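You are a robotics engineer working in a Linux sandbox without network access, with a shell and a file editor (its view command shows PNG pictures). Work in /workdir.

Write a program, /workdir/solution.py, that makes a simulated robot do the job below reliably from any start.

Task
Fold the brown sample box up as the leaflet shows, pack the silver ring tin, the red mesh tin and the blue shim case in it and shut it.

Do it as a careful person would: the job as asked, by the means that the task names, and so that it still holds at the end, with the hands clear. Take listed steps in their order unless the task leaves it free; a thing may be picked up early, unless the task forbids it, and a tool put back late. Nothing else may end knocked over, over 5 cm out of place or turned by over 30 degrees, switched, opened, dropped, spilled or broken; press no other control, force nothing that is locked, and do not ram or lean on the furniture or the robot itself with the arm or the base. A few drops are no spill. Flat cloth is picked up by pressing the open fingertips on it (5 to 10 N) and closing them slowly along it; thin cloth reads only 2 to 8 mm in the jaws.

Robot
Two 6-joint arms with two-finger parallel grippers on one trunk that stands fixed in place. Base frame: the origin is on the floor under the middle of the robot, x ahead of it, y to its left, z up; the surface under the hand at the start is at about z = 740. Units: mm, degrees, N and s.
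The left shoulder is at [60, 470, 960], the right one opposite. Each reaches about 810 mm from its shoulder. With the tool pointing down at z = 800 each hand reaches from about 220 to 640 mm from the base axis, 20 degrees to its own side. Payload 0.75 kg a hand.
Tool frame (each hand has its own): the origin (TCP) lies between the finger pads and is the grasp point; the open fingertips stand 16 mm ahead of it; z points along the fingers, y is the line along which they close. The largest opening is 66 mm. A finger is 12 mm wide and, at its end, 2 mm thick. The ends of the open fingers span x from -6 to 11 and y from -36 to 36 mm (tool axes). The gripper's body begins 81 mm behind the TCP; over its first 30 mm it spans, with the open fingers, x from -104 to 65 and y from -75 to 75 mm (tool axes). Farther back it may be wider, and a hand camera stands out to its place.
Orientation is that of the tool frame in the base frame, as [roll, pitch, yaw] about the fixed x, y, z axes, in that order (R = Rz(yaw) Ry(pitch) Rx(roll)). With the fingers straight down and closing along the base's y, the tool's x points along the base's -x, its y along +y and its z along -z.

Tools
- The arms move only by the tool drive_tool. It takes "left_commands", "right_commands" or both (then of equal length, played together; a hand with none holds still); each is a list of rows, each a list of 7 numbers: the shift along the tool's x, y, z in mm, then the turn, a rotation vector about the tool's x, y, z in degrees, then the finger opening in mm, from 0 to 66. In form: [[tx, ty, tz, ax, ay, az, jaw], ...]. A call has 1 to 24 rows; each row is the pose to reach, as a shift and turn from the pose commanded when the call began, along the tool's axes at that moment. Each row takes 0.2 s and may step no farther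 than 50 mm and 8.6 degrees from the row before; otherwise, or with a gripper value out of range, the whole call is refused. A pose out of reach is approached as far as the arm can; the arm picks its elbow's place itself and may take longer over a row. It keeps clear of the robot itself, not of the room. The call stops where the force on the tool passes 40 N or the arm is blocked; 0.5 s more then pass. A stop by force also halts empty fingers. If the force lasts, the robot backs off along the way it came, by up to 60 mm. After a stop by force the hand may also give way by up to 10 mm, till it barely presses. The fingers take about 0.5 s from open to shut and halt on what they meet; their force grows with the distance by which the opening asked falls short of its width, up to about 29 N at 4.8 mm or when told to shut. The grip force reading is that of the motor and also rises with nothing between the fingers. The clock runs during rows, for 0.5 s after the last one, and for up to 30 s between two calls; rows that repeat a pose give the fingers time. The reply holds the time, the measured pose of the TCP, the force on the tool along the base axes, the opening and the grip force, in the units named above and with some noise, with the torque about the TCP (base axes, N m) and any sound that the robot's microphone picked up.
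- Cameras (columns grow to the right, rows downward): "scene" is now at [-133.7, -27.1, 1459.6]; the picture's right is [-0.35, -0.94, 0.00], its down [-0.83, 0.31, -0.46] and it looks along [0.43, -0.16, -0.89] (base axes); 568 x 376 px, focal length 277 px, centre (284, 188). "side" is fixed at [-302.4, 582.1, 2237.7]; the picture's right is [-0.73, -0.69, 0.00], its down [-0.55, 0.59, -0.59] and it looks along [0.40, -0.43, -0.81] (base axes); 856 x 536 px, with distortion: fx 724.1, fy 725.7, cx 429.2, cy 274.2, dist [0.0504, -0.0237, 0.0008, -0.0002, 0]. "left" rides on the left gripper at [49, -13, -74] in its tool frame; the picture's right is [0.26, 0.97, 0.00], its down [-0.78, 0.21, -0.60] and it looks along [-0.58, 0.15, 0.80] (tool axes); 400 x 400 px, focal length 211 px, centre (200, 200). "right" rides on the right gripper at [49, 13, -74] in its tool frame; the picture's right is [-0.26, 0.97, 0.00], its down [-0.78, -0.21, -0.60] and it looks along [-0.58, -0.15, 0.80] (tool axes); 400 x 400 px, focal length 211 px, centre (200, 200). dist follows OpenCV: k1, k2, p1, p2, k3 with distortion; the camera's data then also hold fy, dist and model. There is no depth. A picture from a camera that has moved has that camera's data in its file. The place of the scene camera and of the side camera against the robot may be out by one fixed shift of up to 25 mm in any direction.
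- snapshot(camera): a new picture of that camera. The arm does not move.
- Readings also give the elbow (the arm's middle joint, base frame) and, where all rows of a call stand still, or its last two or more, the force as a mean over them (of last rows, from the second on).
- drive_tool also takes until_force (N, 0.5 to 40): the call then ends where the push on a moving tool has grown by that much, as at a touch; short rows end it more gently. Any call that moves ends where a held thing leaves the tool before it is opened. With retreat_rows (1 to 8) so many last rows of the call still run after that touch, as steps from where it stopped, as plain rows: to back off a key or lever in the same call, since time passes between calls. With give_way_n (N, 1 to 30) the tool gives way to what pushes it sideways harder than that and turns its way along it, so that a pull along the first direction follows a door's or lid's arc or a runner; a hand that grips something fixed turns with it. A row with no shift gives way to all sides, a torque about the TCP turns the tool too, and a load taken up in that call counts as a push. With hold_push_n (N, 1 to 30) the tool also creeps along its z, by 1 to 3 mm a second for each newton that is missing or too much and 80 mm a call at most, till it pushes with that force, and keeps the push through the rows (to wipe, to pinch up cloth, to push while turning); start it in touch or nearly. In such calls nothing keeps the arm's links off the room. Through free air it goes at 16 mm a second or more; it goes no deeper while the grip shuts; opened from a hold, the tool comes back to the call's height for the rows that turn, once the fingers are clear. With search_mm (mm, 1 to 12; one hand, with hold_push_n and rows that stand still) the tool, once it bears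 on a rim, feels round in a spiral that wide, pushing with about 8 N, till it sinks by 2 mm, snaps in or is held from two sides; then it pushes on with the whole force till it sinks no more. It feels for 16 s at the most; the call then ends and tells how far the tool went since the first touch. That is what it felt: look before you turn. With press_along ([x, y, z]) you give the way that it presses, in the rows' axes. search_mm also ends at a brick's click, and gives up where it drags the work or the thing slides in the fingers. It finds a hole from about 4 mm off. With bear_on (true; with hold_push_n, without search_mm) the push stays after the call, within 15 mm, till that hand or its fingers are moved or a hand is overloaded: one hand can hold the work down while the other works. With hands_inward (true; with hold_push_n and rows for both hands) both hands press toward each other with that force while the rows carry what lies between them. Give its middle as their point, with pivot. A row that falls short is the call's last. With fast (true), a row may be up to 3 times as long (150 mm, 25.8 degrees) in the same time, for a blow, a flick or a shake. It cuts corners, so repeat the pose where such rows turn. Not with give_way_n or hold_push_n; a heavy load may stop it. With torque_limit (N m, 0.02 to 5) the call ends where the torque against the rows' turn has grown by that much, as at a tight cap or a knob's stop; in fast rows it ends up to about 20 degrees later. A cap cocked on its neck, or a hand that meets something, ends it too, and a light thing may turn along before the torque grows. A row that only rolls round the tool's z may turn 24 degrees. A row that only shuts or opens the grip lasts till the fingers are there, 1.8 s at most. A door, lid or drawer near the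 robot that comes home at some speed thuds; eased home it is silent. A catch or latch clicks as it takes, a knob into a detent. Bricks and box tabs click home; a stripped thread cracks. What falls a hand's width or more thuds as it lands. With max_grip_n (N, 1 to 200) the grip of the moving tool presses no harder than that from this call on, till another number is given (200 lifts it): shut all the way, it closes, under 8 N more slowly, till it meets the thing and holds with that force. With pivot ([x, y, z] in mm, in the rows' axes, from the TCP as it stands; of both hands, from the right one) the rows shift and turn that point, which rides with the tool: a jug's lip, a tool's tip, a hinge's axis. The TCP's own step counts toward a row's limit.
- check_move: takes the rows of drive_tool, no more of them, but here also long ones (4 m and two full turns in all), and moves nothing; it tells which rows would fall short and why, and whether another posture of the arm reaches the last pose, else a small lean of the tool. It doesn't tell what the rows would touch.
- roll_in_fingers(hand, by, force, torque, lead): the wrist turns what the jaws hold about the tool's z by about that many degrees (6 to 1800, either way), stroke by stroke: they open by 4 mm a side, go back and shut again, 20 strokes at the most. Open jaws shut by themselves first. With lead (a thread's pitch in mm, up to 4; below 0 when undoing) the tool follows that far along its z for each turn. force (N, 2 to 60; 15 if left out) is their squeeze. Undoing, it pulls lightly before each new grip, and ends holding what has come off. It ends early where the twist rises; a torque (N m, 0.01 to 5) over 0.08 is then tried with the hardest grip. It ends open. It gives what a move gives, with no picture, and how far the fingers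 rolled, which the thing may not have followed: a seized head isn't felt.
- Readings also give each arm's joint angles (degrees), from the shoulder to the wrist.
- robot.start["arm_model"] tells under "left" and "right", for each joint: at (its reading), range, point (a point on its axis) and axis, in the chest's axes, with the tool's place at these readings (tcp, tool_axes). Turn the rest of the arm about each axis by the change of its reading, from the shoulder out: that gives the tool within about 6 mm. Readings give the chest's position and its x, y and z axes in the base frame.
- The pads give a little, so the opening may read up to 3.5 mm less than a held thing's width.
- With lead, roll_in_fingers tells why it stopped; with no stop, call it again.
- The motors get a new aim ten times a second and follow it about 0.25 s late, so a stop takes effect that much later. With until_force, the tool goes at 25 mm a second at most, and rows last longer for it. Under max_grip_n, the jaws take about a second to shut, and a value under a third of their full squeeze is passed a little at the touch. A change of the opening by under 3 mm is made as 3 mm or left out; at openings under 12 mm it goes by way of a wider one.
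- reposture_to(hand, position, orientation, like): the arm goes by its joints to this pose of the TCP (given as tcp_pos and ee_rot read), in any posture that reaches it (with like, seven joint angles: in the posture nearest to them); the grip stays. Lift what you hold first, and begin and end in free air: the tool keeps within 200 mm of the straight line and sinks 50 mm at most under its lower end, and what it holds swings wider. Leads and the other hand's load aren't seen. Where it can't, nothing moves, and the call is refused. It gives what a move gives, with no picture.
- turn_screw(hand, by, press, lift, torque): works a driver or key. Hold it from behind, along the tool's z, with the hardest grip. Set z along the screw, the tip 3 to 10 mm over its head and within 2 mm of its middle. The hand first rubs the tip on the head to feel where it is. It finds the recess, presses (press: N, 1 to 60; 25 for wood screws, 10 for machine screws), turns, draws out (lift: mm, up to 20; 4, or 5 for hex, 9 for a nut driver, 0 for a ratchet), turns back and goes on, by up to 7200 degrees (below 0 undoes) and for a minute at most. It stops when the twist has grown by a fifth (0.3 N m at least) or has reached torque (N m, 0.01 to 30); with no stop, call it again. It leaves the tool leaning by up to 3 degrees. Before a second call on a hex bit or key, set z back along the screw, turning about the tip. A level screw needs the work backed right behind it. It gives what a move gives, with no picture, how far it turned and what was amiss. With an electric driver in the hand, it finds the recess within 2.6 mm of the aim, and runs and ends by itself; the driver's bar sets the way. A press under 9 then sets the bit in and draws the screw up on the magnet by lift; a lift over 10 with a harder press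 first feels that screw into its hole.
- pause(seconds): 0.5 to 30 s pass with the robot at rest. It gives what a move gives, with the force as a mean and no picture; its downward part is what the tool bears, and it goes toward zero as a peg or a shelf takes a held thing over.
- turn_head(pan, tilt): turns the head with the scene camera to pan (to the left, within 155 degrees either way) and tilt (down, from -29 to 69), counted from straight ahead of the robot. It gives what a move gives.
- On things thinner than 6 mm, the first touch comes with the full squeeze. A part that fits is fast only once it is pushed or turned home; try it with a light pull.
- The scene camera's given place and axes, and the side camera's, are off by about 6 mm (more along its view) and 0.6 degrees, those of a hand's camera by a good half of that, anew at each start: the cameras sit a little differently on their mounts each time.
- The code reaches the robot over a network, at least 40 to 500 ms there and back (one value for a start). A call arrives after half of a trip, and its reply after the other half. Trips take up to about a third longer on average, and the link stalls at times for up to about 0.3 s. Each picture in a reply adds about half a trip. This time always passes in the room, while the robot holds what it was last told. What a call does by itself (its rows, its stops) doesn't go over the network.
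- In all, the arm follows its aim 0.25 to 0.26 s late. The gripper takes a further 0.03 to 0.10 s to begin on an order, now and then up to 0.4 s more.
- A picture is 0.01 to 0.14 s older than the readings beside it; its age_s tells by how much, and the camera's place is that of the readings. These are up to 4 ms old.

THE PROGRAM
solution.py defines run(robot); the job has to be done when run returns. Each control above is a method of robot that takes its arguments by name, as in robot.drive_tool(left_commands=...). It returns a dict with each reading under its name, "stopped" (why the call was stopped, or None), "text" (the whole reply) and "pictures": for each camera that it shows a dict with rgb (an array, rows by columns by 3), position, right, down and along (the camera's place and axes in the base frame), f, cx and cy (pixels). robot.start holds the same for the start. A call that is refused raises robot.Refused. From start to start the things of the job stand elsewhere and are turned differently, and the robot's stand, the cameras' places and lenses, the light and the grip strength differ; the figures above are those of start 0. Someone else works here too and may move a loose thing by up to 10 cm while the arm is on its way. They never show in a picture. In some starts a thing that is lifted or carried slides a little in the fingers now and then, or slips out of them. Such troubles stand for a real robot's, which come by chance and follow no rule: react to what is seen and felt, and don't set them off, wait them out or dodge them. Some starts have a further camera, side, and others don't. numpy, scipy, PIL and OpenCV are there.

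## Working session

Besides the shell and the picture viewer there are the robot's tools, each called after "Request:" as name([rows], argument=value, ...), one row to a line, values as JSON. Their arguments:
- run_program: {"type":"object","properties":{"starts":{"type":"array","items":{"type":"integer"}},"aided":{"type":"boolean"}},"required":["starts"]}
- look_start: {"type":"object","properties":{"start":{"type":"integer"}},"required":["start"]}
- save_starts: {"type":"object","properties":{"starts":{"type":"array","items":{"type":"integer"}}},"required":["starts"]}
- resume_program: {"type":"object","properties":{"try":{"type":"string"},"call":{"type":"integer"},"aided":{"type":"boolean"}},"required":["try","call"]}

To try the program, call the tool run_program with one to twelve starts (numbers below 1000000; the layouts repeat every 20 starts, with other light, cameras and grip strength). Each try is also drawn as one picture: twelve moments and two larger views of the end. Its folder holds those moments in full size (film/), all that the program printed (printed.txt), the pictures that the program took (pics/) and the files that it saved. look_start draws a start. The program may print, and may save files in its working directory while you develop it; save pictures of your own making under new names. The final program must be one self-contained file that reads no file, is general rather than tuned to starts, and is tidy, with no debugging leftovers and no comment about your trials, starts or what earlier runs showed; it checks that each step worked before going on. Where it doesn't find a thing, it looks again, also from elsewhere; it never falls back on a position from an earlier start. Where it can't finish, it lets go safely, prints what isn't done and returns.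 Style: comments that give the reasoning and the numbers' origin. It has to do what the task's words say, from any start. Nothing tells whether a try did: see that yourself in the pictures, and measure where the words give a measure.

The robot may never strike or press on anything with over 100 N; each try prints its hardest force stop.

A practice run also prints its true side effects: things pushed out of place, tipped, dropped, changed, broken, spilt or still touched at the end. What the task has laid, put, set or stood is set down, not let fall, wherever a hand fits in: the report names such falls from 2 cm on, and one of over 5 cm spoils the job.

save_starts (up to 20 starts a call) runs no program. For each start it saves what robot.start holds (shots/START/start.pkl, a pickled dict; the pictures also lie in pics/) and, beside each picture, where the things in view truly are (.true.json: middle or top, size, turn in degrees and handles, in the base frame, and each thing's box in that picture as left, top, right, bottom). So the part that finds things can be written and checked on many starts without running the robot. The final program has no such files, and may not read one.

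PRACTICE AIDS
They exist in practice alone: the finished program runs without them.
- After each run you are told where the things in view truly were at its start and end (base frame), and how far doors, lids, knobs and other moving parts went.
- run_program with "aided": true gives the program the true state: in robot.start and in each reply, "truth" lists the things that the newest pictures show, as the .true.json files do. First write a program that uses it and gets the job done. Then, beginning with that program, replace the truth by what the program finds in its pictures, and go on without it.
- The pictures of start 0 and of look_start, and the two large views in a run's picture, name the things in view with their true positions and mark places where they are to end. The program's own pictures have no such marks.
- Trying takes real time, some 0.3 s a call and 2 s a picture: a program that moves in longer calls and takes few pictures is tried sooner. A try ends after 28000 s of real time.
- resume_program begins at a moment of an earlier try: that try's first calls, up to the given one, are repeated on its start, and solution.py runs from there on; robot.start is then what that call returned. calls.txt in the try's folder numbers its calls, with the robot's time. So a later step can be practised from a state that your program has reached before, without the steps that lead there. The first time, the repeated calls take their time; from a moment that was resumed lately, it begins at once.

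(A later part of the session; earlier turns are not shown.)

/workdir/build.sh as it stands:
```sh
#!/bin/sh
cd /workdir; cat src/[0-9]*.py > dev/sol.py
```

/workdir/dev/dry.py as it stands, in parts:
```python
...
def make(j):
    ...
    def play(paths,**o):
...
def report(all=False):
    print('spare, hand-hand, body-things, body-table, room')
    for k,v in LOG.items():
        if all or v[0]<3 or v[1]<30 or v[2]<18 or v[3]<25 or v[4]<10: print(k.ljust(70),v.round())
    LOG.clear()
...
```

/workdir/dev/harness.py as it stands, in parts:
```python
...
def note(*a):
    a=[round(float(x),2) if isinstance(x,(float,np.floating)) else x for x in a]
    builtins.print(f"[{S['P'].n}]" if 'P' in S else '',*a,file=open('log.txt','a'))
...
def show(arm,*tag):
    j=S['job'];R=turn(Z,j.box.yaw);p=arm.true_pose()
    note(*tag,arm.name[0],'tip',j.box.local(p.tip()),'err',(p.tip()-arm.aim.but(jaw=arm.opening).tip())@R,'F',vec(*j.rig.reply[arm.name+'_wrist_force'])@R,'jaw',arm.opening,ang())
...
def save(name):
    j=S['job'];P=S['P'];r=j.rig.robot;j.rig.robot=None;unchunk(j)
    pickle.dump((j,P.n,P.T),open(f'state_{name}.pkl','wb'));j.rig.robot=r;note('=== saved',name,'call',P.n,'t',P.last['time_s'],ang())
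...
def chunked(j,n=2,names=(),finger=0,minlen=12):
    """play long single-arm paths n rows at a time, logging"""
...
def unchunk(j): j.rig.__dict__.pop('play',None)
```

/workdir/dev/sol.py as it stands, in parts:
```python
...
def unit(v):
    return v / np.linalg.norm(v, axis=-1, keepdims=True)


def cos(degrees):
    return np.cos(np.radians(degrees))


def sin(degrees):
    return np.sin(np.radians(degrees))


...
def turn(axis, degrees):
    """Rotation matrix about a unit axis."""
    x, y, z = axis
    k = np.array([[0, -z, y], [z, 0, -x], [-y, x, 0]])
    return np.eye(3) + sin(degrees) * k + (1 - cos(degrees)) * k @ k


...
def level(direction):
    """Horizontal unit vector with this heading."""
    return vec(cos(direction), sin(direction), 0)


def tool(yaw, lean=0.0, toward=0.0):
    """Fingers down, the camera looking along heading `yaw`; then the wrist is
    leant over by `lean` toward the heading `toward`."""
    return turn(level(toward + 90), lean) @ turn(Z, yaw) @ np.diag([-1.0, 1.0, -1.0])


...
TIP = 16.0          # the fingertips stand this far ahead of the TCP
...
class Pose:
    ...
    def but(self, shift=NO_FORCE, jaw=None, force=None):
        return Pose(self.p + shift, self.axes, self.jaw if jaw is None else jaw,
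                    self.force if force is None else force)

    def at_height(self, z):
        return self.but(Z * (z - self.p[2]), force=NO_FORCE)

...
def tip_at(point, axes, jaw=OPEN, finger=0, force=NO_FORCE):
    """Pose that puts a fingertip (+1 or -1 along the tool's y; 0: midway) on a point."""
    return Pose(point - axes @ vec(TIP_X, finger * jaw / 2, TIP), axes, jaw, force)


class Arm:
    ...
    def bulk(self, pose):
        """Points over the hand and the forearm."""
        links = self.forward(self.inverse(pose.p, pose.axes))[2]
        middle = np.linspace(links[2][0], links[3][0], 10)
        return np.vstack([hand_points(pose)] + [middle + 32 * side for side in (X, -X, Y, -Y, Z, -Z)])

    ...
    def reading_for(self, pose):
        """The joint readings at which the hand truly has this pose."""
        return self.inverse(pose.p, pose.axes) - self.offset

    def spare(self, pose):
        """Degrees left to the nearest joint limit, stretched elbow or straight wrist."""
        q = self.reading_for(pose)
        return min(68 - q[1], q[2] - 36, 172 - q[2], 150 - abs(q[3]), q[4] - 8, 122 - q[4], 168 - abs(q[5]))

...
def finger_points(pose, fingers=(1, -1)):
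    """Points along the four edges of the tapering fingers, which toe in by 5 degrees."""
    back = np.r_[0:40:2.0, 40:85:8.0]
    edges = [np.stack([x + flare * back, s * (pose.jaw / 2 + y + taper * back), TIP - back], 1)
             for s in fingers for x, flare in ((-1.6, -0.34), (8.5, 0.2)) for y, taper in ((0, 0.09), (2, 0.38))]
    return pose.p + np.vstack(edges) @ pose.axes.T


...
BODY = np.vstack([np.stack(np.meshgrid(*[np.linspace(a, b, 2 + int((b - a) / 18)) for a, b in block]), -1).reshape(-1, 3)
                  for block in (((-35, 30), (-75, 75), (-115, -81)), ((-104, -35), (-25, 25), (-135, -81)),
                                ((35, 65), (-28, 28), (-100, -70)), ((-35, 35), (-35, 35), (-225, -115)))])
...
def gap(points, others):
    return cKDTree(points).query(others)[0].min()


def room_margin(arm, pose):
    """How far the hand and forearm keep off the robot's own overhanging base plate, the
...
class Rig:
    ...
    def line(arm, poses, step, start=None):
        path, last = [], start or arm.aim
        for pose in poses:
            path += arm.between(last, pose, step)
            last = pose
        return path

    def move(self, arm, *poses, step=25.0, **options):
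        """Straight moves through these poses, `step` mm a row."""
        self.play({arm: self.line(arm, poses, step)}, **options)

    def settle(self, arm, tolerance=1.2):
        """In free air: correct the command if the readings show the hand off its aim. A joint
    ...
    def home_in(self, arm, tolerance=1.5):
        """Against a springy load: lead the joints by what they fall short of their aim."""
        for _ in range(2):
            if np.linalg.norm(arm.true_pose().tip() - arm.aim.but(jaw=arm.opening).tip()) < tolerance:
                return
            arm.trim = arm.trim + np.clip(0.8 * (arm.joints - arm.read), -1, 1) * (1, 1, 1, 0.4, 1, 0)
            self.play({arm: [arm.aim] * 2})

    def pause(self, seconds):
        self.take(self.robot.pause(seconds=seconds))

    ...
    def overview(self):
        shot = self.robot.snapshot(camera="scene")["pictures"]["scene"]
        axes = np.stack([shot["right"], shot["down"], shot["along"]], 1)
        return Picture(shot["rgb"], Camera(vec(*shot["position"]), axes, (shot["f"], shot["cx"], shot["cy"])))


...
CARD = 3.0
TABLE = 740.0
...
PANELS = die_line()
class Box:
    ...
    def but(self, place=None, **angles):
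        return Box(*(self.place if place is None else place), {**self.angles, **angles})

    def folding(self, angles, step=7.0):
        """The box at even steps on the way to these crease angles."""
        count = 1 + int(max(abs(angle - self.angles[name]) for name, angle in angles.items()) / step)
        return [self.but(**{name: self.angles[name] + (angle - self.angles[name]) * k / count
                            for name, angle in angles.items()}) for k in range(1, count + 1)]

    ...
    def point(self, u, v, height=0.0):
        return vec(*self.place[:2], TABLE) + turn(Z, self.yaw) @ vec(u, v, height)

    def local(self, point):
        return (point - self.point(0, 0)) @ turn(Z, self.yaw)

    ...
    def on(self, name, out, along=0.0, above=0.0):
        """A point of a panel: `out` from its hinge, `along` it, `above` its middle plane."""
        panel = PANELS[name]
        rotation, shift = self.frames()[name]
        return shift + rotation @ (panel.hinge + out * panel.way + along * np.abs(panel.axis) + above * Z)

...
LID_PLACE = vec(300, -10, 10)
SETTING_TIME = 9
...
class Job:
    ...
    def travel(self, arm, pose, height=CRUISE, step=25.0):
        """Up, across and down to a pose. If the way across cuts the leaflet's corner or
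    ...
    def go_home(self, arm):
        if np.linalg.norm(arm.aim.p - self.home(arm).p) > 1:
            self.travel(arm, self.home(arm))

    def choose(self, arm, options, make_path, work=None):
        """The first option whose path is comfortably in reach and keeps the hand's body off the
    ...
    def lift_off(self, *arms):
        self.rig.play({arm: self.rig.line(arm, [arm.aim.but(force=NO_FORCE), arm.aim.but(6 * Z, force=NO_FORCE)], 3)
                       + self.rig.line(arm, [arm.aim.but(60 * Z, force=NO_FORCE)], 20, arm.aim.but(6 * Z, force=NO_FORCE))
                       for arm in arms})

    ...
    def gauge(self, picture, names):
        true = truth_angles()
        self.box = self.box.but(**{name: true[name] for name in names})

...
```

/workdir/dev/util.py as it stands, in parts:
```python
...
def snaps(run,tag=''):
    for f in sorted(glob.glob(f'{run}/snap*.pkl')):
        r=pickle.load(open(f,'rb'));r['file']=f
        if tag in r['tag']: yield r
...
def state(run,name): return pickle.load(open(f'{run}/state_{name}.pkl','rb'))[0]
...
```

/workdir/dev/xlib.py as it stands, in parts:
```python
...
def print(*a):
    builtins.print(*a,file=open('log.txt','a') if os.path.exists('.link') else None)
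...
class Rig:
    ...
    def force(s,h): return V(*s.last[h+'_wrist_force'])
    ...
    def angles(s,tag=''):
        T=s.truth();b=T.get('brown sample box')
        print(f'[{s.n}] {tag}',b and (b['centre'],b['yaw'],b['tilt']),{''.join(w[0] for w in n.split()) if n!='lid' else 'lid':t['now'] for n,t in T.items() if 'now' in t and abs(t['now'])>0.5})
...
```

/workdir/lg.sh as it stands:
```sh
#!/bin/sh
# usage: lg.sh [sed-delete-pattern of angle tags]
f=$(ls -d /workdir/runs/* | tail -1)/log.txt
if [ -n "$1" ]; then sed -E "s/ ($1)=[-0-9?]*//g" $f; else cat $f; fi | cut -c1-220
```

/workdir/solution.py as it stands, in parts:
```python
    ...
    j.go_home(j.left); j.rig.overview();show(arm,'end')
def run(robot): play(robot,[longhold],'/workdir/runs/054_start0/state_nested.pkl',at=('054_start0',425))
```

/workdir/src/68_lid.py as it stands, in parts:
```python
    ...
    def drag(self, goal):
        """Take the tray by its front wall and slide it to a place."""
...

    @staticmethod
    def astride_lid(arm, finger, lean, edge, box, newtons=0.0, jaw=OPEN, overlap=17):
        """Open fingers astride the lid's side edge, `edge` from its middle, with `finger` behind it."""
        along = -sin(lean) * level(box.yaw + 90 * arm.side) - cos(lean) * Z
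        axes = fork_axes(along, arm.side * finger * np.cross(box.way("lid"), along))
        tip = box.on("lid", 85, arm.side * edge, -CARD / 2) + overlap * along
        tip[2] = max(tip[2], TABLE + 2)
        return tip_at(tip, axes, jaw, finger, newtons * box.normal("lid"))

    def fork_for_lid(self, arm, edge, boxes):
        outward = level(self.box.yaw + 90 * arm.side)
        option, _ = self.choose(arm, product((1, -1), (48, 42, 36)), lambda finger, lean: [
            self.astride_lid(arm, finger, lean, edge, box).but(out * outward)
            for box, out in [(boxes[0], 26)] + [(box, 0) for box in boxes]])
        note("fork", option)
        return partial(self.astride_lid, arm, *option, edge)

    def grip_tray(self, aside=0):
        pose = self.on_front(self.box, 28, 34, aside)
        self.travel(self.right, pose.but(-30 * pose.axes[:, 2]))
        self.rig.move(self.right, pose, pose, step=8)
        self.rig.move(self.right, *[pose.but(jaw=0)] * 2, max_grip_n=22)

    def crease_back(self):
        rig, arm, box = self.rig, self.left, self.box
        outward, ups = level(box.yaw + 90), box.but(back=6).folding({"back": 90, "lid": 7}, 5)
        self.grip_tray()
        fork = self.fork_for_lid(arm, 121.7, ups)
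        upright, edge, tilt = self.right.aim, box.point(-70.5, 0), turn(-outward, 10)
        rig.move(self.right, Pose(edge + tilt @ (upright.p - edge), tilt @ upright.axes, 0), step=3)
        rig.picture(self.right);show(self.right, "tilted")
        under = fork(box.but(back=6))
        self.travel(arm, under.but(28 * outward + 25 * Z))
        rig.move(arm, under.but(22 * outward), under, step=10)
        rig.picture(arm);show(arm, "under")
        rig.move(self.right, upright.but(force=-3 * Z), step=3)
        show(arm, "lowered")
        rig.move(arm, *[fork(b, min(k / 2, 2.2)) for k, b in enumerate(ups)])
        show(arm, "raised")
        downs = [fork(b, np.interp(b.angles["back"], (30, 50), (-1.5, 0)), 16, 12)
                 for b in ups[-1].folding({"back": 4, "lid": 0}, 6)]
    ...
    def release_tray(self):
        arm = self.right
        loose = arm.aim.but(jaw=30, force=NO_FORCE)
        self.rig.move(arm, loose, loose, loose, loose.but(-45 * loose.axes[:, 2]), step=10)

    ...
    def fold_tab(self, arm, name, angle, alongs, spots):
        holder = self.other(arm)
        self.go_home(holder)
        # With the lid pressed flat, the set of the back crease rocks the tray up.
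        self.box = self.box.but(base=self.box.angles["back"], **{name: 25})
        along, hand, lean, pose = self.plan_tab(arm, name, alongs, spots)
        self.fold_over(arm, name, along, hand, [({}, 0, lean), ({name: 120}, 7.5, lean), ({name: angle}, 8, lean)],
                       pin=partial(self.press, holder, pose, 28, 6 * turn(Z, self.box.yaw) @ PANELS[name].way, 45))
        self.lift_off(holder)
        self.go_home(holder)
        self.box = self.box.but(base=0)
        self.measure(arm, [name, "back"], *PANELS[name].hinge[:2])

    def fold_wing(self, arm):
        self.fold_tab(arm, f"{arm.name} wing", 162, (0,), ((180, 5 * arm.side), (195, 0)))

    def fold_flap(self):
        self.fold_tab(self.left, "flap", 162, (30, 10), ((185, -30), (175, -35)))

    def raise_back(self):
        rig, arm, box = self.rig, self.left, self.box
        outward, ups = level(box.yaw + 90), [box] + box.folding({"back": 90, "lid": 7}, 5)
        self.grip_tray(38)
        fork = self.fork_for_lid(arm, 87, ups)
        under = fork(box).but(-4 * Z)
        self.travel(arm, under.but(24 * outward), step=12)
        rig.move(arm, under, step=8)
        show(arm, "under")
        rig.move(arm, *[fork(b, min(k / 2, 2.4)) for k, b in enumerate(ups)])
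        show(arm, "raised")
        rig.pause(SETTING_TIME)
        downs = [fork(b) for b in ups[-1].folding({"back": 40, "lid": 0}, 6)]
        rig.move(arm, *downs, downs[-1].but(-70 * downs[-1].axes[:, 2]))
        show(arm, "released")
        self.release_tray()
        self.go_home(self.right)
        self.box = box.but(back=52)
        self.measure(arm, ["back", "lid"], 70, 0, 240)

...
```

```bash
cd /workdir && python3 - <<'E'
s=open('src/68_lid.py').read()
a=s.index("    @staticmethod\n    def on_ridge")
s=s[:a]+'''    @staticmethod
    def on_lid(finger, sideways, box, short, jaw, tilt, backward=0.0, down=0.0):
        """One finger on the lid's outside, `short` of its ridge with the flap, the other one `jaw`
        ahead of it. The hand leans `sideways` to the left and by `tilt` toward the back."""
        axes = turn(level(box.yaw + 90), tilt) @ tool(box.yaw - 90 * finger, sideways, box.yaw + 90)
        slope = max(box.angles["back"] + box.angles["lid"], 90 - tilt)
        tip = box.on("lid", PANELS["lid"].width, 0, -CARD / 2) - short * (cos(slope) * level(box.yaw) + sin(slope) * Z)
        return tip_at(tip, axes, jaw, finger, backward * level(box.yaw) - down * Z)

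    @staticmethod
    def astride_ridge(box, short, beyond):
        """Opening and tilt that put the other finger on the flap, `beyond` the ridge."""
        chord = box.on("flap", beyond, 0, -CARD / 2) - box.on("lid", PANELS["lid"].width - short, 0, -CARD / 2)
        return np.linalg.norm(chord), np.degrees(np.arcsin(unit(chord)[2]))

    def shutting(self, finger, sideways):
        """The left hand's poses for shutting the lid, in five parts."""
        at, box = partial(self.on_lid, finger, sideways), self.box
        springy = box.angles["flap"]

        def astride(lid, flap, short, beyond, *force):
            there = box.but(back=89, lid=lid, flap=flap)
            return at(there, short, *self.astride_ridge(there, short, beyond), *force)

        def through(make, *stations):
            return [make(*values) for a, b in zip(stations, stations[1:])
                    for values in np.linspace(a, b, 2 + int(np.abs(np.subtract(a, b)).max() / 4))[1:]]
        ups = box.folding({"back": 90, "lid": 20}, 5)
        jaw, tilt = self.astride_ridge(ups[-1].but(flap=springy + 5), 13, 15)
        over = [at(box, 13, 60, 0).but(14 * level(box.yaw))] + [
            at(b, 13, 60, tilt * (k / len(ups)) ** 2, -min(k, 2.2)) for k, b in enumerate([box] + ups)]
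        nest = [at(ups[-1], 13, gap, tilt, -2, 1) for gap in np.linspace(56, jaw, 6)]
        nest.append(astride(20, springy + 10, 13, 15, -1.5, 3.5))
        lower = through(astride, (20, springy + 10, 13, 15, -1.5, 3.5), (45, springy + 10, 14, 15, -0.5, 3),
                        (66, springy + 5, 18, 15, 0, 2.2))
        bend = through(astride, (66, springy + 5, 18, 15, 0, 2.2), (66, springy + 3, 36, 22, 0, 2.2),
                       (66, 104, 40, 22, 8.5, 3))
        tuck = through(astride, (66, 104, 40, 22, 8.5, 3), (72, 104, 40, 22, 8.5, 3), (78, 100, 40, 20, 8, 3))
        return over, nest, lower, bend, tuck

    def backstop(self, lean, face):
        """The right hand's shut fingers against the top of the back wall."""
        box = self.box
        pose = tip_at(box.point(75, lean / 3, 22), tool(box.yaw + face, lean, box.yaw - 90), 0)
        points = box.local(finger_points(pose))
        return pose.but((71.5 - points[points[:, 2] < 46, 0].min()) * level(box.yaw))

    def shut(self):
        rig, arm, holder, box = self.rig, self.left, self.right, self.box
        backward, height = level(box.yaw), box.points()[:, 2].max() + TIP + 12
        self.grip_tray(38)

        def reach(sideways, finger):
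            over, nest, *_ = self.shutting(finger, sideways)
            return [over[0].at_height(height)] + over + nest
        (sideways, finger), _ = self.choose(arm, product((20, 28, 36), (1, -1)), reach)
        over, nest, lower, bend, tuck = self.shutting(finger, sideways)
        note("ridge", sideways, finger)
        self.travel(arm, over[0], height, step=12)
        rig.move(arm, *over)
        show(arm, "over")
        rig.move(arm, *nest)
        show(arm, "nested")
        self.release_tray()
        self.go_home(holder)
        show(arm, "alone")
        rig.move(arm, *lower)
        show(arm, "lower")
        self.box = box.but(back=89, lid=66)
        option, (stop,) = self.choose(holder, product((25, 35, 45), (0, 180)), lambda *o: [self.backstop(*o)], lower[-1:] + bend + tuck)
        note("backstop", option)
        self.travel(holder, stop.but(12 * backward - 50 * stop.axes[:, 2]), TABLE + 90)
        rig.move(holder, stop.but(12 * backward), stop.but(1 * backward), step=8)
        rig.settle(holder)
        show(holder, "backstop")
        save("backstop")
        for path in (bend, tuck):
            path = rig.line(arm, path, 5)
            rig.play({arm: path, holder: [stop.but(force=-(pose.force @ backward) * backward) for pose in path]})
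            show(arm, "tuck"), show(holder, "tuck")
            rig.home_in(holder), rig.home_in(arm)
            show(arm, "homed"), show(holder, "homed")
        at = partial(self.on_lid, finger, sideways)
        entered, flush = box.but(back=88, lid=80), box.but(back=88, lid=93)
        path = rig.line(arm, [at(entered, 40, 50, -8, 0, 3), at(entered, 40, 62, 5, 0, 3), at(flush, 38, 62, 5, 0, 5)], 3)
        rig.play({arm: path, holder: [stop.but(force=-max(pose.force @ backward, 0) * backward) for pose in path]})
        show(arm, "pressed")
        rig.move(holder, stop.but(10 * backward))
        rig.pause(SETTING_TIME)
        self.lift_off(arm, holder)
        show(arm, "off")
'''
s=s.replace('''self.fold_tab(arm, f"{arm.name} wing", 162,''','''self.fold_tab(arm, f"{arm.name} wing", 144,''').replace('''"flap", 162,''','''"flap", 95,''')
s=s.replace('''[({}, 0, lean), ({name: 120}, 7.5, lean), ({name: angle}, 8, lean)]''','''[({}, 0, lean), ({name: angle}, 7.8, lean)]''')
open('src/68_lid.py','w').write(s)
E
./build.sh; cat > dev/t16.py <<'E'
from dry import *
sol.note=print
j=state('runs/054_start0','raise_back');make(j);j.gauge=lambda p,n:None
j.box=j.box.but(flap=60);print(j.box.angles)
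for part in j.shutting(1,28):
    for p in part[::2]: print(j.box.local(p.tip(1)).round(),j.box.local(p.tip(-1)).round(),round(p.jaw),j.left.reading_for(p).round(),p.force.round(1))
    print()
j.shut();report(True)
E
python3 dev/t16.py
```

```text
{'base': 0, 'front': 90, 'top': 90, 'inner': 90, 'back': 44.4, 'lid': 0.4, 'flap': 60, 'left side': 89, 'left front ear': 90, 'left back ear': 84.3, 'left wing': 103.0, 'right side': 89, 'right front ear': 90, 'right back ear': 84.3, 'right wing': 103.2}
[206.  -0. 108.] [146.  -0. 108.] 60 [-43.  44.  64. -20.  52.  50.] [0. 0. 0.]
[178.   0. 120.] [118.  -0. 120.] 60 [-45.  40.  69. -20.  50.  48.] [-1.  -0.1 -0. ]
[148.  -0. 140.] [ 88.  -0. 143.] 60 [-47.  36.  73. -21.  52.  46.] [-2.2 -0.3 -0. ]
[113.  -0. 153.] [ 54.  -0. 162.] 60 [-48.  33.  75. -25.  56.  44.] [-2.2 -0.3 -0. ]
[ 80.  -0. 158.] [ 23.  -0. 176.] 60 [-49.  32.  75. -31.  61.  43.] [-2.2 -0.3 -0. ]
[ 47.  -0. 156.] [ -5.  -0. 185.] 60 [-49.  34.  75. -39.  67.  42.] [-2.2 -0.3 -0. ]

[ 31.   0. 153.] [-14.  -0. 185.] 56 [-48.  35.  75. -44.  70.  42.] [-2.  -0.3 -1. ]
[ 31.   0. 153.] [ -4.  -0. 178.] 44 [-47.  36.  74. -44.  71.  43.] [-2.  -0.3 -1. ]
[ 31.   0. 153.] [  6.  -0. 171.] 31 [-47.  37.  73. -44.  71.  43.] [-2.  -0.3 -1. ]
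[ 34.  -0. 154.] [ 13.  -0. 167.] 25 [-47.  37.  73. -43.  70.  43.] [-1.5 -0.2 -3.5]

[ 27.  -0. 151.] [  6.  -0. 163.] 25 [-49.  35.  76. -41.  66.  44.] [-1.3 -0.2 -3.4]
[ 15.  -0. 145.] [ -8.  -0. 155.] 25 [-52.  31.  82. -37.  58.  44.] [-1.1 -0.2 -3.3]
[  3.   0. 137.] [-21.   0. 144.] 25 [-55.  28.  88. -33.  50.  42.] [-0.8 -0.1 -3.1]
[ -8.  -0. 127.] [-33.  -0. 132.] 25 [-59.  26.  92. -27.  42.  39.] [-0.5 -0.1 -3. ]
[-17.  -0. 117.] [-43.  -0. 119.] 27 [-62.  26.  95. -22.  36.  36.] [-0.3 -0.  -2.7]
[-23.  -0. 105.] [-52.  -0. 105.] 28 [-65.  26.  98. -15.  31.  30.] [-0.2 -0.  -2.5]
[-29.  -0.  92.] [-58.  -0.  90.] 29 [-68.  26. 100.  -6.  25.  22.] [ 0.   0.  -2.2]

[-26.  -0.  91.] [-59.  -0.  89.] 34 [-67.  27. 100. -10.  26.  26.] [ 0.   0.  -2.2]
[-19.  -0.  88.] [-62.  -0.  88.] 43 [-66.  27.  99. -15.  28.  31.] [ 0.   0.  -2.2]
[-13.  -0.  85.] [-64.  -0.  86.] 52 [-65.  28.  99. -19.  29.  34.] [ 0.   0.  -2.2]
[-12.  -0.  84.] [-62.  -0.  84.] 50 [-65.  28.  99. -15.  27.  31.] [ 1.5  0.2 -2.3]
[-11.  -0.  84.] [-60.  -0.  82.] 49 [-66.  28. 100. -11.  25.  28.] [ 3.1  0.4 -2.5]
[-11.  -0.  84.] [-58.  -0.  80.] 48 [-67.  28. 100.  -7.  24.  25.] [ 4.6  0.7 -2.6]
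[-10.  -0.  84.] [-56.  -0.  79.] 46 [-67.  28. 100.  -4.  23.  22.] [ 6.1  0.9 -2.8]
[-9. -0. 83.] [-53.  -0.  78.] 44 [-67.  28. 101.  -1.  23.  19.] [ 7.6  1.1 -2.9]

[-11.  -0.  79.] [-53.  -0.  71.] 43 [-69.  28. 102.  10.  20.  10.] [ 8.4  1.2 -3. ]
[-14.   0.  70.] [-56.   0.  59.] 43 [-71.  29. 103.  26.  18.  -6.] [ 8.2  1.2 -3. ]

ridge 28 -1
choose shut 1.150072020828583 [35, 0]
backstop (35, 0)
spare, hand-hand, body-things, body-table, room
shut>grip_tray>travel r                                                [22. 55. 90. 62.  0.]
shut>grip_tray r                                                       [ 21. 101.  60.  38.   0.]
shut>travel l                                                          [ 12. 102.  22. 143.  30.]
shut l                                                                 [-13.  23.  13.  80. -10.]
shut>release_tray r                                                    [21. 82. 60. 38.  0.]
shut>go_home>travel r                                                  [ 24.  95. 120.  92.  20.]
shut>travel r                                                          [27. 57. 51. 99. 30.]
shut r                                                                 [19. 23.  9. 58. 30.]
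shut>lift_off l                                                        [16. 35. 13. 80.  0.]
shut>lift_off r                                                        [20. 35. 13. 58. 30.]
```

```bash
cd /workdir && cat > dev/t19.py <<'E'
from dry import *
sol.note=print
j=state('runs/054_start0','raise_back');make(j);j.gauge=lambda p,n:None
j.box=j.box.but(flap=60);B=j.box
for f in (1,-1):
  for sw in (0,12,20,28):
    parts=j.shutting(f,sw)
    print(f,sw,'spare',[round(min(map(j.left.spare,p))) for p in parts],'room',[round(min(room_margin(j.left,x) for x in p)) for p in parts],'over',j.left.spare(parts[0][0].at_height(B.points()[:,2].max()+28)).round())
    W=np.vstack([j.left.bulk(p) for p in parts[3]+parts[4]])
    for lean in (15,25,35,45):
      o=[]
      for face in (0,180):
        s=j.backstop(lean,face);body=s.p+BODY@s.axes.T
        o.append((round(j.right.spare(s)),round(gap(W,j.right.bulk(s))),round(gap(body,B.but(back=89,lid=66).points()))))
      print('     stop',lean,o)
E
python3 dev/t19.py
```

```text
1 0 spare [-25, -25, -17, 25, 25] room [104, 107, 39, 34, 16] over -25.0
     stop 15 [(17, 10, 28), (18, 3, 20)]
     stop 25 [(20, 12, 19), (13, 1, 12)]
     stop 35 [(21, 15, 9), (-6, 5, 2)]
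     stop 45 [(20, 25, 2), (2, 17, 1)]
1 12 spare [1, 12, 17, 33, 32] room [103, 106, 35, 32, 10] over -15.0
     stop 15 [(17, 10, 28), (18, 3, 20)]
     stop 25 [(20, 11, 19), (13, 1, 12)]
     stop 35 [(21, 21, 9), (-6, 14, 2)]
     stop 45 [(20, 29, 2), (2, 26, 1)]
1 20 spare [17, 26, 28, 27, 23] room [103, 106, 34, 30, 10] over 9.0
     stop 15 [(17, 11, 28), (18, 1, 20)]
     stop 25 [(20, 16, 19), (13, 6, 12)]
     stop 35 [(21, 24, 9), (-6, 19, 2)]
     stop 45 [(20, 36, 2), (2, 32, 1)]
1 28 spare [24, 31, 17, 14, 10] room [102, 106, 31, 26, 4] over 22.0
     stop 15 [(17, 9, 28), (18, 2, 20)]
     stop 25 [(20, 19, 19), (13, 10, 12)]
     stop 35 [(21, 27, 9), (-6, 22, 2)]
     stop 45 [(20, 38, 2), (2, 34, 1)]
-1 0 spare [-25, -25, -7, -4, -12] room [104, 107, 39, 34, 15] over -25.0
     stop 15 [(17, 10, 28), (18, 1, 20)]
     stop 25 [(20, 9, 19), (13, 2, 12)]
     stop 35 [(21, 20, 9), (-6, 9, 2)]
     stop 45 [(20, 25, 2), (2, 22, 1)]
-1 12 spare [5, 16, 0, -2, -11] room [103, 106, 34, 30, 9] over -7.0
     stop 15 [(17, 10, 28), (18, 2, 20)]
     stop 25 [(20, 15, 19), (13, 6, 12)]
     stop 35 [(21, 22, 9), (-6, 17, 2)]
     stop 45 [(20, 33, 2), (2, 30, 1)]
-1 20 spare [19, 25, 4, 1, -12] room [91, 106, 34, 27, 8] over 12.0
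     stop 15 [(17, 9, 28), (18, 3, 20)]
     stop 25 [(20, 18, 19), (13, 10, 12)]
     stop 35 [(21, 24, 9), (-6, 19, 2)]
     stop 45 [(20, 38, 2), (2, 34, 1)]
-1 28 spare [24, 31, 11, 7, -11] room [80, 105, 29, 24, -2] over 24.0
     stop 15 [(17, 13, 28), (18, 1, 20)]
     stop 25 [(20, 19, 19), (13, 13, 12)]
     stop 35 [(21, 29, 9), (-6, 25, 2)]
     stop 45 [(20, 40, 2), (2, 35, 1)]
```

```bash
cd /workdir && python3 - <<'E'
s=open('src/68_lid.py').read()
s=s.replace('''    def backstop(self, lean, face):
        """The right hand's shut fingers against the top of the back wall."""
        box = self.box
        pose = tip_at(box.point(75, lean / 3, 22), tool(box.yaw + face, lean, box.yaw - 90), 0)
        points = box.local(finger_points(pose))
        return pose.but((71.5 - points[points[:, 2] < 46, 0].min()) * level(box.yaw))
''','''    def backstop(self, lean, tilt):
        """The right hand's shut fingertips against the back wall, high enough that it cannot tip."""
        yaw = self.box.yaw
        return tip_at(self.box.point(76.5, 0, 33), turn(level(yaw + 90), tilt) @ tool(yaw, lean, yaw - 90), 0)
''')
s=s.replace("product((25, 35, 45), (0, 180))","product((35, 42), (15, 20))")
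s=s.replace('''        def reach(sideways, finger):
            over, nest, *_ = self.shutting(finger, sideways)
            return [over[0].at_height(height)] + over + nest
        (sideways, finger), _ = self.choose(arm, product((20, 28, 36), (1, -1)), reach)
''','''        def reach(sideways, finger):
            over, nest, *_ = self.shutting(finger, sideways)
            return [over[0].at_height(height)] + over + nest
        (sideways, finger), _ = self.choose(arm, product((20, 26), (1,)), reach)
''')
open('src/68_lid.py','w').write(s)
E
./build.sh; python3 dev/t16.py | tail -14
cat > solution.py <<'E'
import sys; sys.path.insert(0,'/workdir/dev')
from harness import *
def shut(j):
    chunked(j,3,['back','lid','flap'],1,minlen=6); j.shut(); unchunk(j); j.rig.pause(10); show(j.left,'later'); j.go_home(j.left); j.go_home(j.right); j.rig.overview(); j.rig.pause(30); show(j.left,'end')
def run(robot): play(robot,['fold_wing(j.left)','fold_flap','drag(LID_PLACE)','fold_wing(j.right)','raise_back',lambda j:j.gauge(None,['flap']),shut],'/workdir/runs/053_start0/state_crease_back.pkl')
E
```

```text
choose shut 10.25217243740142 [20, 1]
ridge 20 1
backstop (35, 15)
spare, hand-hand, body-things, body-table, room
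shut>grip_tray>travel r                                                [22. 55. 90. 62.  0.]
shut>grip_tray r                                                       [ 21. 101.  60.  38.   0.]
shut>travel l                                                          [  9. 102.  18. 167.  30.]
shut l                                                                 [ 17.  27.   8. 104.   0.]
shut>release_tray r                                                    [21. 81. 60. 38.  0.]
shut>go_home>travel r                                                  [ 24.  95. 120.  92.  20.]
shut>travel r                                                          [21. 68. 82. 98. 30.]
shut r                                                                 [15. 27. 35. 58. 30.]
shut>lift_off l                                                        [ 28.  29.   8. 104.  10.]
shut>lift_off r                                                        [16. 29. 39. 58. 30.]
```

Request:
resume_program(try="runs/053_start0", call=339, aided=true)

```text
start 0: the program ran to its end; ended at 1391 s after 113 calls; force stops 0; side effects: none; picture: runs/056_start0/film.png
truly, at the start (base frame, mm): brown sample box middle [336.0, -141.0, 741.0], turned -76.0 degrees; silver ring tin middle [269.0, 116.0, 749.0], turned -93.0 degrees; brown sample box inside top [338.0, -141.0, 743.0], turned -76.0 degrees; red mesh tin middle [301.0, -361.0, 749.0], turned -104.0 degrees; blue shim case middle [430.0, 79.0, 749.0], turned -66.0 degrees; brown sample box left back ear middle [398.0, -10.0, 741.0], turned to 0.0 degrees (shut 90.0, open 0.0); brown sample box left side middle [310.0, -31.0, 741.0], turned to 0.0 degrees (shut 90.0, open 0.0); brown sample box left lid wing middle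 [486.0, 1.0, 741.0], turned to 0.0 degrees (shut 90.0, open 0.0); brown sample box left front ear middle [220.0, -53.0, 741.0], turned to -0.0 degrees (shut 90.0, open 0.0); brown sample box back wall middle [425.0, -120.0, 741.0], turned to -0.0 degrees (shut 90.0, open 0.0); brown sample box right side middle [363.0, -251.0, 741.0], turned to 0.0 degrees (shut 90.0, open 0.0); brown sample box right back ear middle [450.0, -230.0, 741.0], turned to 0.0 degrees (shut 90.0, open 0.0); brown sample box lid middle [508.0, -100.0, 741.0], turned to -0.0 degrees (shut 90.0, open 0.0); brown sample box right front ear middle [272.0, -273.0, 741.0], turned to -0.0 degrees (shut 90.0, open 0.0); brown sample box front wall middle [248.0, -162.0, 741.0], turned to -0.0 degrees (shut 90.0, open 0.0); brown sample box wall top middle [224.0, -168.0, 741.0], turned to -0.0 degrees (shut 90.0, open 0.0)
truly, at the end (base frame, mm): brown sample box middle [273.0, -14.0, 741.0], turned -85.0 degrees; silver ring tin middle [255.0, 152.0, 749.0], turned -48.0 degrees; brown sample box inside top [275.0, -14.0, 743.0], turned -85.0 degrees; red mesh tin middle [301.0, -361.0, 749.0], turned -104.0 degrees; blue shim case middle [345.0, 144.0, 749.0], turned -91.0 degrees; brown sample box left lid wing middle [270.0, 73.0, 771.0], turned to 88.4 degrees (shut 90.0, open 0.0); brown sample box left side middle [266.0, 77.0, 763.0], turned to 89.4 degrees (shut 90.0, open 0.0); brown sample box left back ear middle [333.0, 58.0, 763.0], turned to 89.3 degrees (shut 90.0, open 0.0); brown sample box right side middle [280.0, -106.0, 763.0], turned to 89.4 degrees (shut 90.0, open 0.0); brown sample box right lid wing middle [284.0, -100.0, 771.0], turned to 94.3 degrees (shut 90.0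, open 0.0); brown sample box lid middle [280.0, -14.0, 787.0], turned to 90.7 degrees (shut 90.0, open 0.0); brown sample box back wall middle [343.0, -9.0, 763.0], turned to 86.8 degrees (shut 90.0, open 0.0); brown sample box wall top middle [207.0, -20.0, 785.0], turned to 86.2 degrees (shut 90.0, open 0.0); brown sample box lid flap middle [215.0, -19.0, 773.0], turned to 88.2 degrees (shut 90.0, open 0.0); brown sample box right back ear middle [344.0, -76.0, 763.0], turned to 89.3 degrees (shut 90.0, open 0.0); brown sample box inner wall middle [211.0, -19.0, 764.0], turned to 92.8 degrees (shut 90.0, open 0.0)
truly, parts that move: brown sample box left back ear turns from 90 (shut) to 0 (open) degrees: 0 at the start, 0 to 90.1 on the way, 89.3 at the end; brown sample box left side turns from 90 (shut) to 0 (open) degrees: 0 at the start, 0 to 89.4 on the way, 89.4 at the end; brown sample box left lid wing turns from 90 (shut) to 0 (open) degrees: 0 at the start, 0 to 149.9 on the way, 88.4 at the end; brown sample box left front ear turns from 90 (shut) to 0 (open) degrees: -0 at the start, -0 to -0 on the way, -0 at the end; brown sample box back wall turns from 90 (shut) to 0 (open) degrees: -0 at the start, -2.5 to 90.6 on the way, 86.8 at the end; brown sample box right side turns from 90 (shut) to 0 (open) degrees: 0 at the start, 0 to 89.4 on the way, 89.4 at the end; brown sample box right back ear turns from 90 (shut) to 0 (open) degrees: 0 at the start, 0 to 90.1 on the way, 89.3 at the end; brown sample box lid turns from 90 (shut) to 0 (open) degrees: -0 at the start, -2.4 to 92.4 on the way, 90.7 at the end
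```

```bash
cd /workdir && ./lg.sh 'lfe|rfe|front|inner|top|ls|rs|lbe|rbe' | grep -v -e under -e pinned -e ' held' -e locate
```

```text
[340] left wing 0 0 36 -1
[347] folded l tip [186.   54.3  26. ] err [ 1.   0.9 -1.8] F [1.4 7.8 8.6] jaw 40.0 T[312, -181, 757] 50 t13 back=12 lw=146
[349] released l tip [184.5  93.4  59. ] err [-0.5  1.6 -4.2] F [-2.1 -7.1 -4.5] jaw 40.5 T[312, -181, 757] 50 t13 back=12 lw=89
[353] === saved fold_wingjleft call 353 t 1059.2 T[311, -183, 741] 50 t0 back=13 lw=89
[353] flap 30 -12 42 1
[360] folded l tip [211.   39.   37.9] err [-13.7   6.3   0.3] F [ 5.1 -3.9 -2.8] jaw 40.6 T[314, -183, 757] 50 t13 back=13 flap=124 lw=89
[362] released l tip [252.6  35.3  54.9] err [-0.6  2.5 -4.1] F [-1.2  0.6 -4. ] jaw 40.0 T[314, -183, 757] 50 t13 back=13 flap=78 lw=89
[366] === saved fold_flap call 366 t 1110.1 T[313, -184, 741] 51 t0 back=13 flap=78 lw=89
[372] dragged r tip [ 65.  156.6  28.2] err [0.2 0.6 0.2] F [-10.3  -2.3   1.7] jaw 9.0 T[296, -8, 743] 10 t0 back=14 flap=78 lw=89
[375] === saved dragLID_PLACE call 375 t 1132.7 T[296, -8, 741] 10 t0 back=14 flap=78 lw=89
[376] right wing 0 0 42 -1
[383] folded r tip [182.7 -52.5  25.3] err [-2.3  2.2 -4.1] F [-9.3 -6.9  7.2] jaw 40.3 T[297, -6, 758] 9 t14 back=14 flap=78 lw=89 rw=158
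[385] released r tip [184.  -91.3  60. ] err [-1.   1.8 -4.8] F [11.9  4.8 -5. ] jaw 40.5 T[297, -6, 758] 9 t14 back=14 flap=78 lw=89 rw=96
[391] === saved fold_wingjright call 391 t 1195.0 T[296, -8, 741] 9 t0 back=14 flap=78 lw=89 rw=96
[395] fork (1, 42)
[398] raised l tip [ 22.9  81.3 110.1] err [-4.9  1.2 -2.5] F [ 5.7 -7.4 -2.9] jaw 65.9 T[298, -5, 742] 10 t1 back=14? flap=78 lw=89 lid=10 rw=96
[400] released l tip [151.4 101.4 138. ] err [-0.8  0.3 -3.3] F [ 6.3 -5.3 -3.2] jaw 65.9 T[297, -5, 742] 10 t0 back=46 flap=78 lw=89 rw=96?
[405] === saved raise_back call 405 t 1252.5 T[294, -18, 741] 5 t0 back=46 flap=78 lw=89 rw=96
[405] === saved lambda call 405 t 1252.5 T[294, -18, 741] 5 t0 back=46 flap=78 lw=89 rw=96
[409] ridge 26 1
[411] 0 l [54.1, 0.8, 78.3] [170.6  -0.6 117. ] aim [174.5   0.  123. ] [-1. -0.  0.] F [  9.3 -11.8  -1. ] 60.1
[412] 3 l [72.5, 3.4, 78.3] [114.6  -1.3 143.9] aim [121.8   0.  150.4] [-2.2 -0.   0. ] F [  8.2 -10.   -1.7] 60.1
[413] 6 l [90.4, 6.5, 78.3] [ 61.2  -0.4 152.4] aim [ 66.5  -0.  158.3] [-2.2 -0.   0. ] F [  7.4 -10.4  -1.8] 60.1
[414] 9 l [90.6, 22.1, 78.3] [ 27.8  -0.  150.8] aim [ 31.3   0.  153. ] [-2.2 -0.   0. ] F [ 2.3 -1.3  2.8] 60.2
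[414] over l tip [  0.6   0.  163.7] err [-3.6  0.  -2. ] F [ 2.3 -1.3  2.8] jaw 60.2 T[297, -15, 744] 6 t2 back=91 flap=78 lw=89 lid=22 rw=96
[415] 0 l [90.6, 24.2, 78.3] [ 25.4   1.2 150.4] aim [ 31.3   0.  153. ] [-2. -0. -1.] F [-5.2  8.6  0.9] 43.4
[416] 3 l [90.6, 24.9, 78.4] [ 24.5   0.9 150.5] aim [ 31.3   0.  153. ] [-2. -0. -1.] F [-6.6 10.3  1.1] 22.8
[417] 6 l [90.6, 24.9, 90.6] [ 25.8  -0.  148.4] aim [ 34.    0.  153.6] [-1.5 -0.  -3.5] F [ 6.5 -9.8  1.8] 22.1
[417] nested l tip [ 15.7   0.1 153. ] err [-8.1  0.1 -5. ] F [ 6.5 -9.8  1.8] jaw 22.1 T[297, -15, 742] 6 t0 back=91 flap=91 lw=89 lid=25 rw=96
[418] 0 r [90.6, 24.8, 90.6] [-49.4 -53.7  33.5] aim [-50.7 -53.   28. ] [0. 0. 0.] F [ -6.5 -10.3  14.3] 29.7
[419] 3 r [90.6, 24.8, 90.6] [-51.5 -71.8  49.8] aim [-50.7 -69.6  49.3] [0. 0. 0.] F [ 4.   4.6 -6.2] 29.7
[420] 6 r [90.6, 24.8, 90.6] [-52.  -83.   63.9] aim [-50.7 -80.7  63.5] [0. 0. 0.] F [ 3.9  4.2 -5. ] 29.7
[422] alone l tip [ 15.6   0.6 153.2] err [-8.2  0.6 -4.8] F [ 3.7 -6.4  1.7] jaw 22.0 T[297, -15, 741] 6 t0 back=91 flap=91 lw=89 lid=25 rw=96
[423] 0 l [90.6, 34.0, 91.0] [  9.2   1.  140. ] aim [ 14.6  -0.  144.7] [-1.1 -0.  -3.3] F [ 6.3 -9.1  0.9] 22.1
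[424] 3 l [90.6, 44.8, 88.7] [ -8.2   1.8 127. ] aim [ -2.8  -0.  132.3] [-0.6  0.  -3.1] F [ 4.5 -9.1  0.4] 22.3
[425] 6 l [90.6, 54.7, 86.4] [-20.9   2.3 112.4] aim [-16.5   0.  116.5] [-0.3 -0.  -2.7] F [ 3.2 -9.6 -1.1] 22.7
[426] 9 l [90.6, 64.8, 79.6] [-29.5   2.5  94.8] aim [-26.4   0.   98.6] [-0.1  0.  -2.3] F [ 1.1 -2.   5.5] 25.8
[427] 12 l [90.6, 68.6, 78.9] [-32.    2.4  87.7] aim [-28.9   0.   92.4] [ 0.   0.  -2.2] F [ 1.  -0.6  4. ] 25.8
[427] lower l tip [-44.6   2.4  85.1] err [-2.6  2.4 -4.4] F [ 1.  -0.6  4. ] jaw 25.8 T[297, -14, 741] 6 t0 back=91 flap=79 lw=89 lid=69 rw=96
[427] backstop (35, 15)
[429] 0 r [90.6, 69.4, 78.7] [ 93.8 -20.   57.1] aim [ 94.6 -16.4  55.6] [0. 0. 0.] F [-8.7 -5.2  2.8] 0.0
[430] 3 r [90.6, 69.5, 78.7] [89.5 -6.8 40. ] aim [90.  -4.1 38.7] [0. 0. 0.] F [-7.8 -6.2  3.3] 0.0
[431] 6 r [90.6, 69.6, 78.7] [78.1 -4.2 31.5] aim [77.5 -0.  33. ] [0. 0. 0.] F [11.4  7.1 -4.4] 0.0
[433] backstop r tip [78.1 -1.5 33.5] err [ 0.6 -1.5  0.5] F [-6.8 -5.9  2. ] jaw 0.0 T[296, -13, 741] 5 t0 back=91 flap=79 lw=89 lid=70 rw=96
[433] === saved backstop call 433 t 1309.3 T[296, -13, 741] 5 t0 back=91 flap=79 lw=89 lid=70 rw=96
[434] tuck l tip [-32.6   0.4  77.7] err [-2.3  0.4 -2.5] F [-7.7 -1.   6.8] jaw 43.3 T[283, -17, 741] 5 t0 back=85 flap=125 lw=89 lid=71 rw=96
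[434] tuck r tip [67.1 -1.6 34.4] err [-9.4 -1.6  1.4] F [ 5.7 -3.5  0.5] jaw 0.0 T[283, -17, 741] 5 t0 back=85 flap=125 lw=89 lid=71 rw=96
[438] homed l tip [-28.6   3.1  76.8] err [ 1.7  3.1 -3.4] F [-7.5  3.5  2.8] jaw 43.3 T[285, -14, 741] 5 t0 back=84 flap=127 lw=89 lid=72 rw=95
[438] homed r tip [71.   1.9 34. ] err [-5.5  1.9  1. ] F [ 2.6 -4.4  3.7] jaw 0.0 T[285, -14, 741] 5 t0 back=84 flap=127 lw=89 lid=72 rw=95
[439] tuck l tip [-28.4   1.4  64.7] err [7.8 1.4 5.1] F [-5.7 -0.9 11.5] jaw 43.5 T[285, -14, 741] 5 t0 back=85 flap=133 lw=89 lid=77 rw=95
[439] tuck r tip [70.6  2.1 34. ] err [-5.9  2.1  1. ] F [-2.2 -6.4  2.8] jaw 0.0 T[285, -14, 741] 5 t0 back=85 flap=133 lw=89 lid=77 rw=95
[443] homed l tip [-31.4   1.8  57.9] err [ 4.8  1.8 -1.7] F [-2.1 -3.4  8.8] jaw 46.2 T[286, -13, 741] 5 t0 back=86 flap=128 lw=88 lid=81 rw=94
[443] homed r tip [71.1  4.8 32.9] err [-5.4  4.8 -0.1] F [5.5 0.3 2.6] jaw 0.0 T[286, -13, 741] 5 t0 back=86 flap=128 lw=88 lid=81 rw=94
[444] pressed l tip [-48.9   3.   47.8] err [1.1 3.  0.6] F [ 1.9  3.1 11.1] jaw 61.6 T[275, -14, 741] 5 t0 back=91 flap=88 lw=88 lid=92 rw=94
[447] off l tip [-51.    1.1 104. ] err [-1.   1.1 -3.2] F [-0.3  0.7 -4.4] jaw 61.5 T[273, -14, 741] 5 t0 back=87 flap=88 lw=88 lid=91 rw=94
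[448] later l tip [-50.7  -0.7 107.6] err [-0.7 -0.7  0.4] F [ 1.1 -0.6 -3.7] jaw 61.5 T[273, -14, 741] 5 t0 back=87 flap=88 lw=88 lid=91 rw=94
[452] end l tip [ 18.2 274.1 173.8] err [-0.3  3.4 -0.2] F [ 2.2 -1.4 -1.5] jaw 65.5 T[273, -14, 741] 5 t0 back=87 flap=88 lw=88 lid=91 rw=94
[452] === saved shut call 452 t 1391.1 T[273, -14, 741] 5 t0 back=87 flap=88 lw=88 lid=91 rw=94
```

View /workdir/runs/056_start0/film.png

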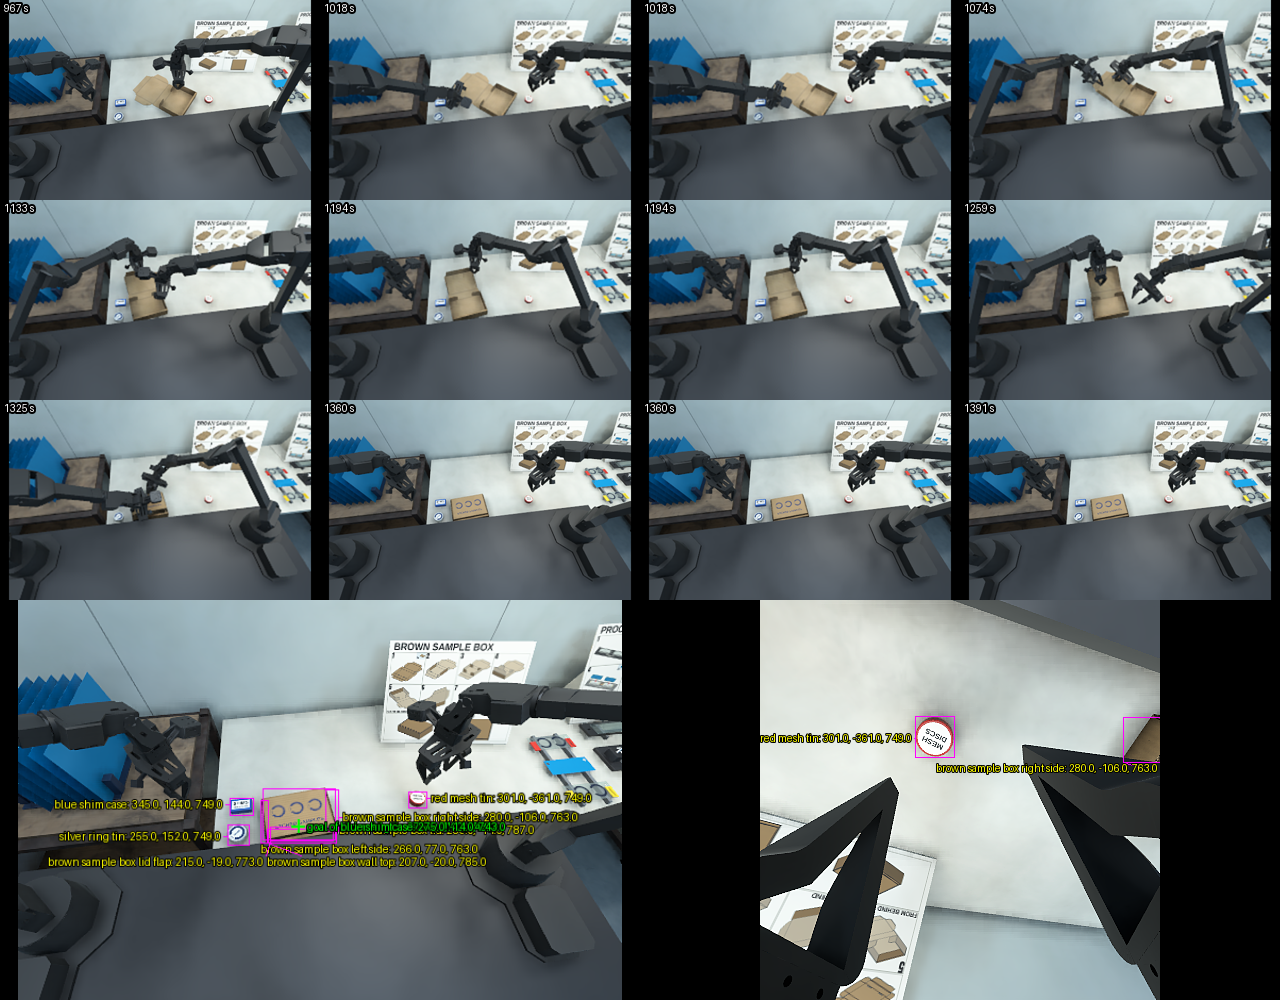

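```bash
cd /workdir
mkdir -p backup && cp -r src backup/src_056; python3 - <<'E'
import sys;sys.path.insert(0,'dev')
from util import *
for run in sorted(glob.glob('runs/0[1-5]*')):
    s=[(r['n'],r['cam'],r['tag']) for r in snaps(run)]
    if s: print(run,len(s),set(t for _,_,t in s))
E
```

```text
Traceback (most recent call last):
  File "<stdin>", line 4, in <module>
KeyError: 'n'
```

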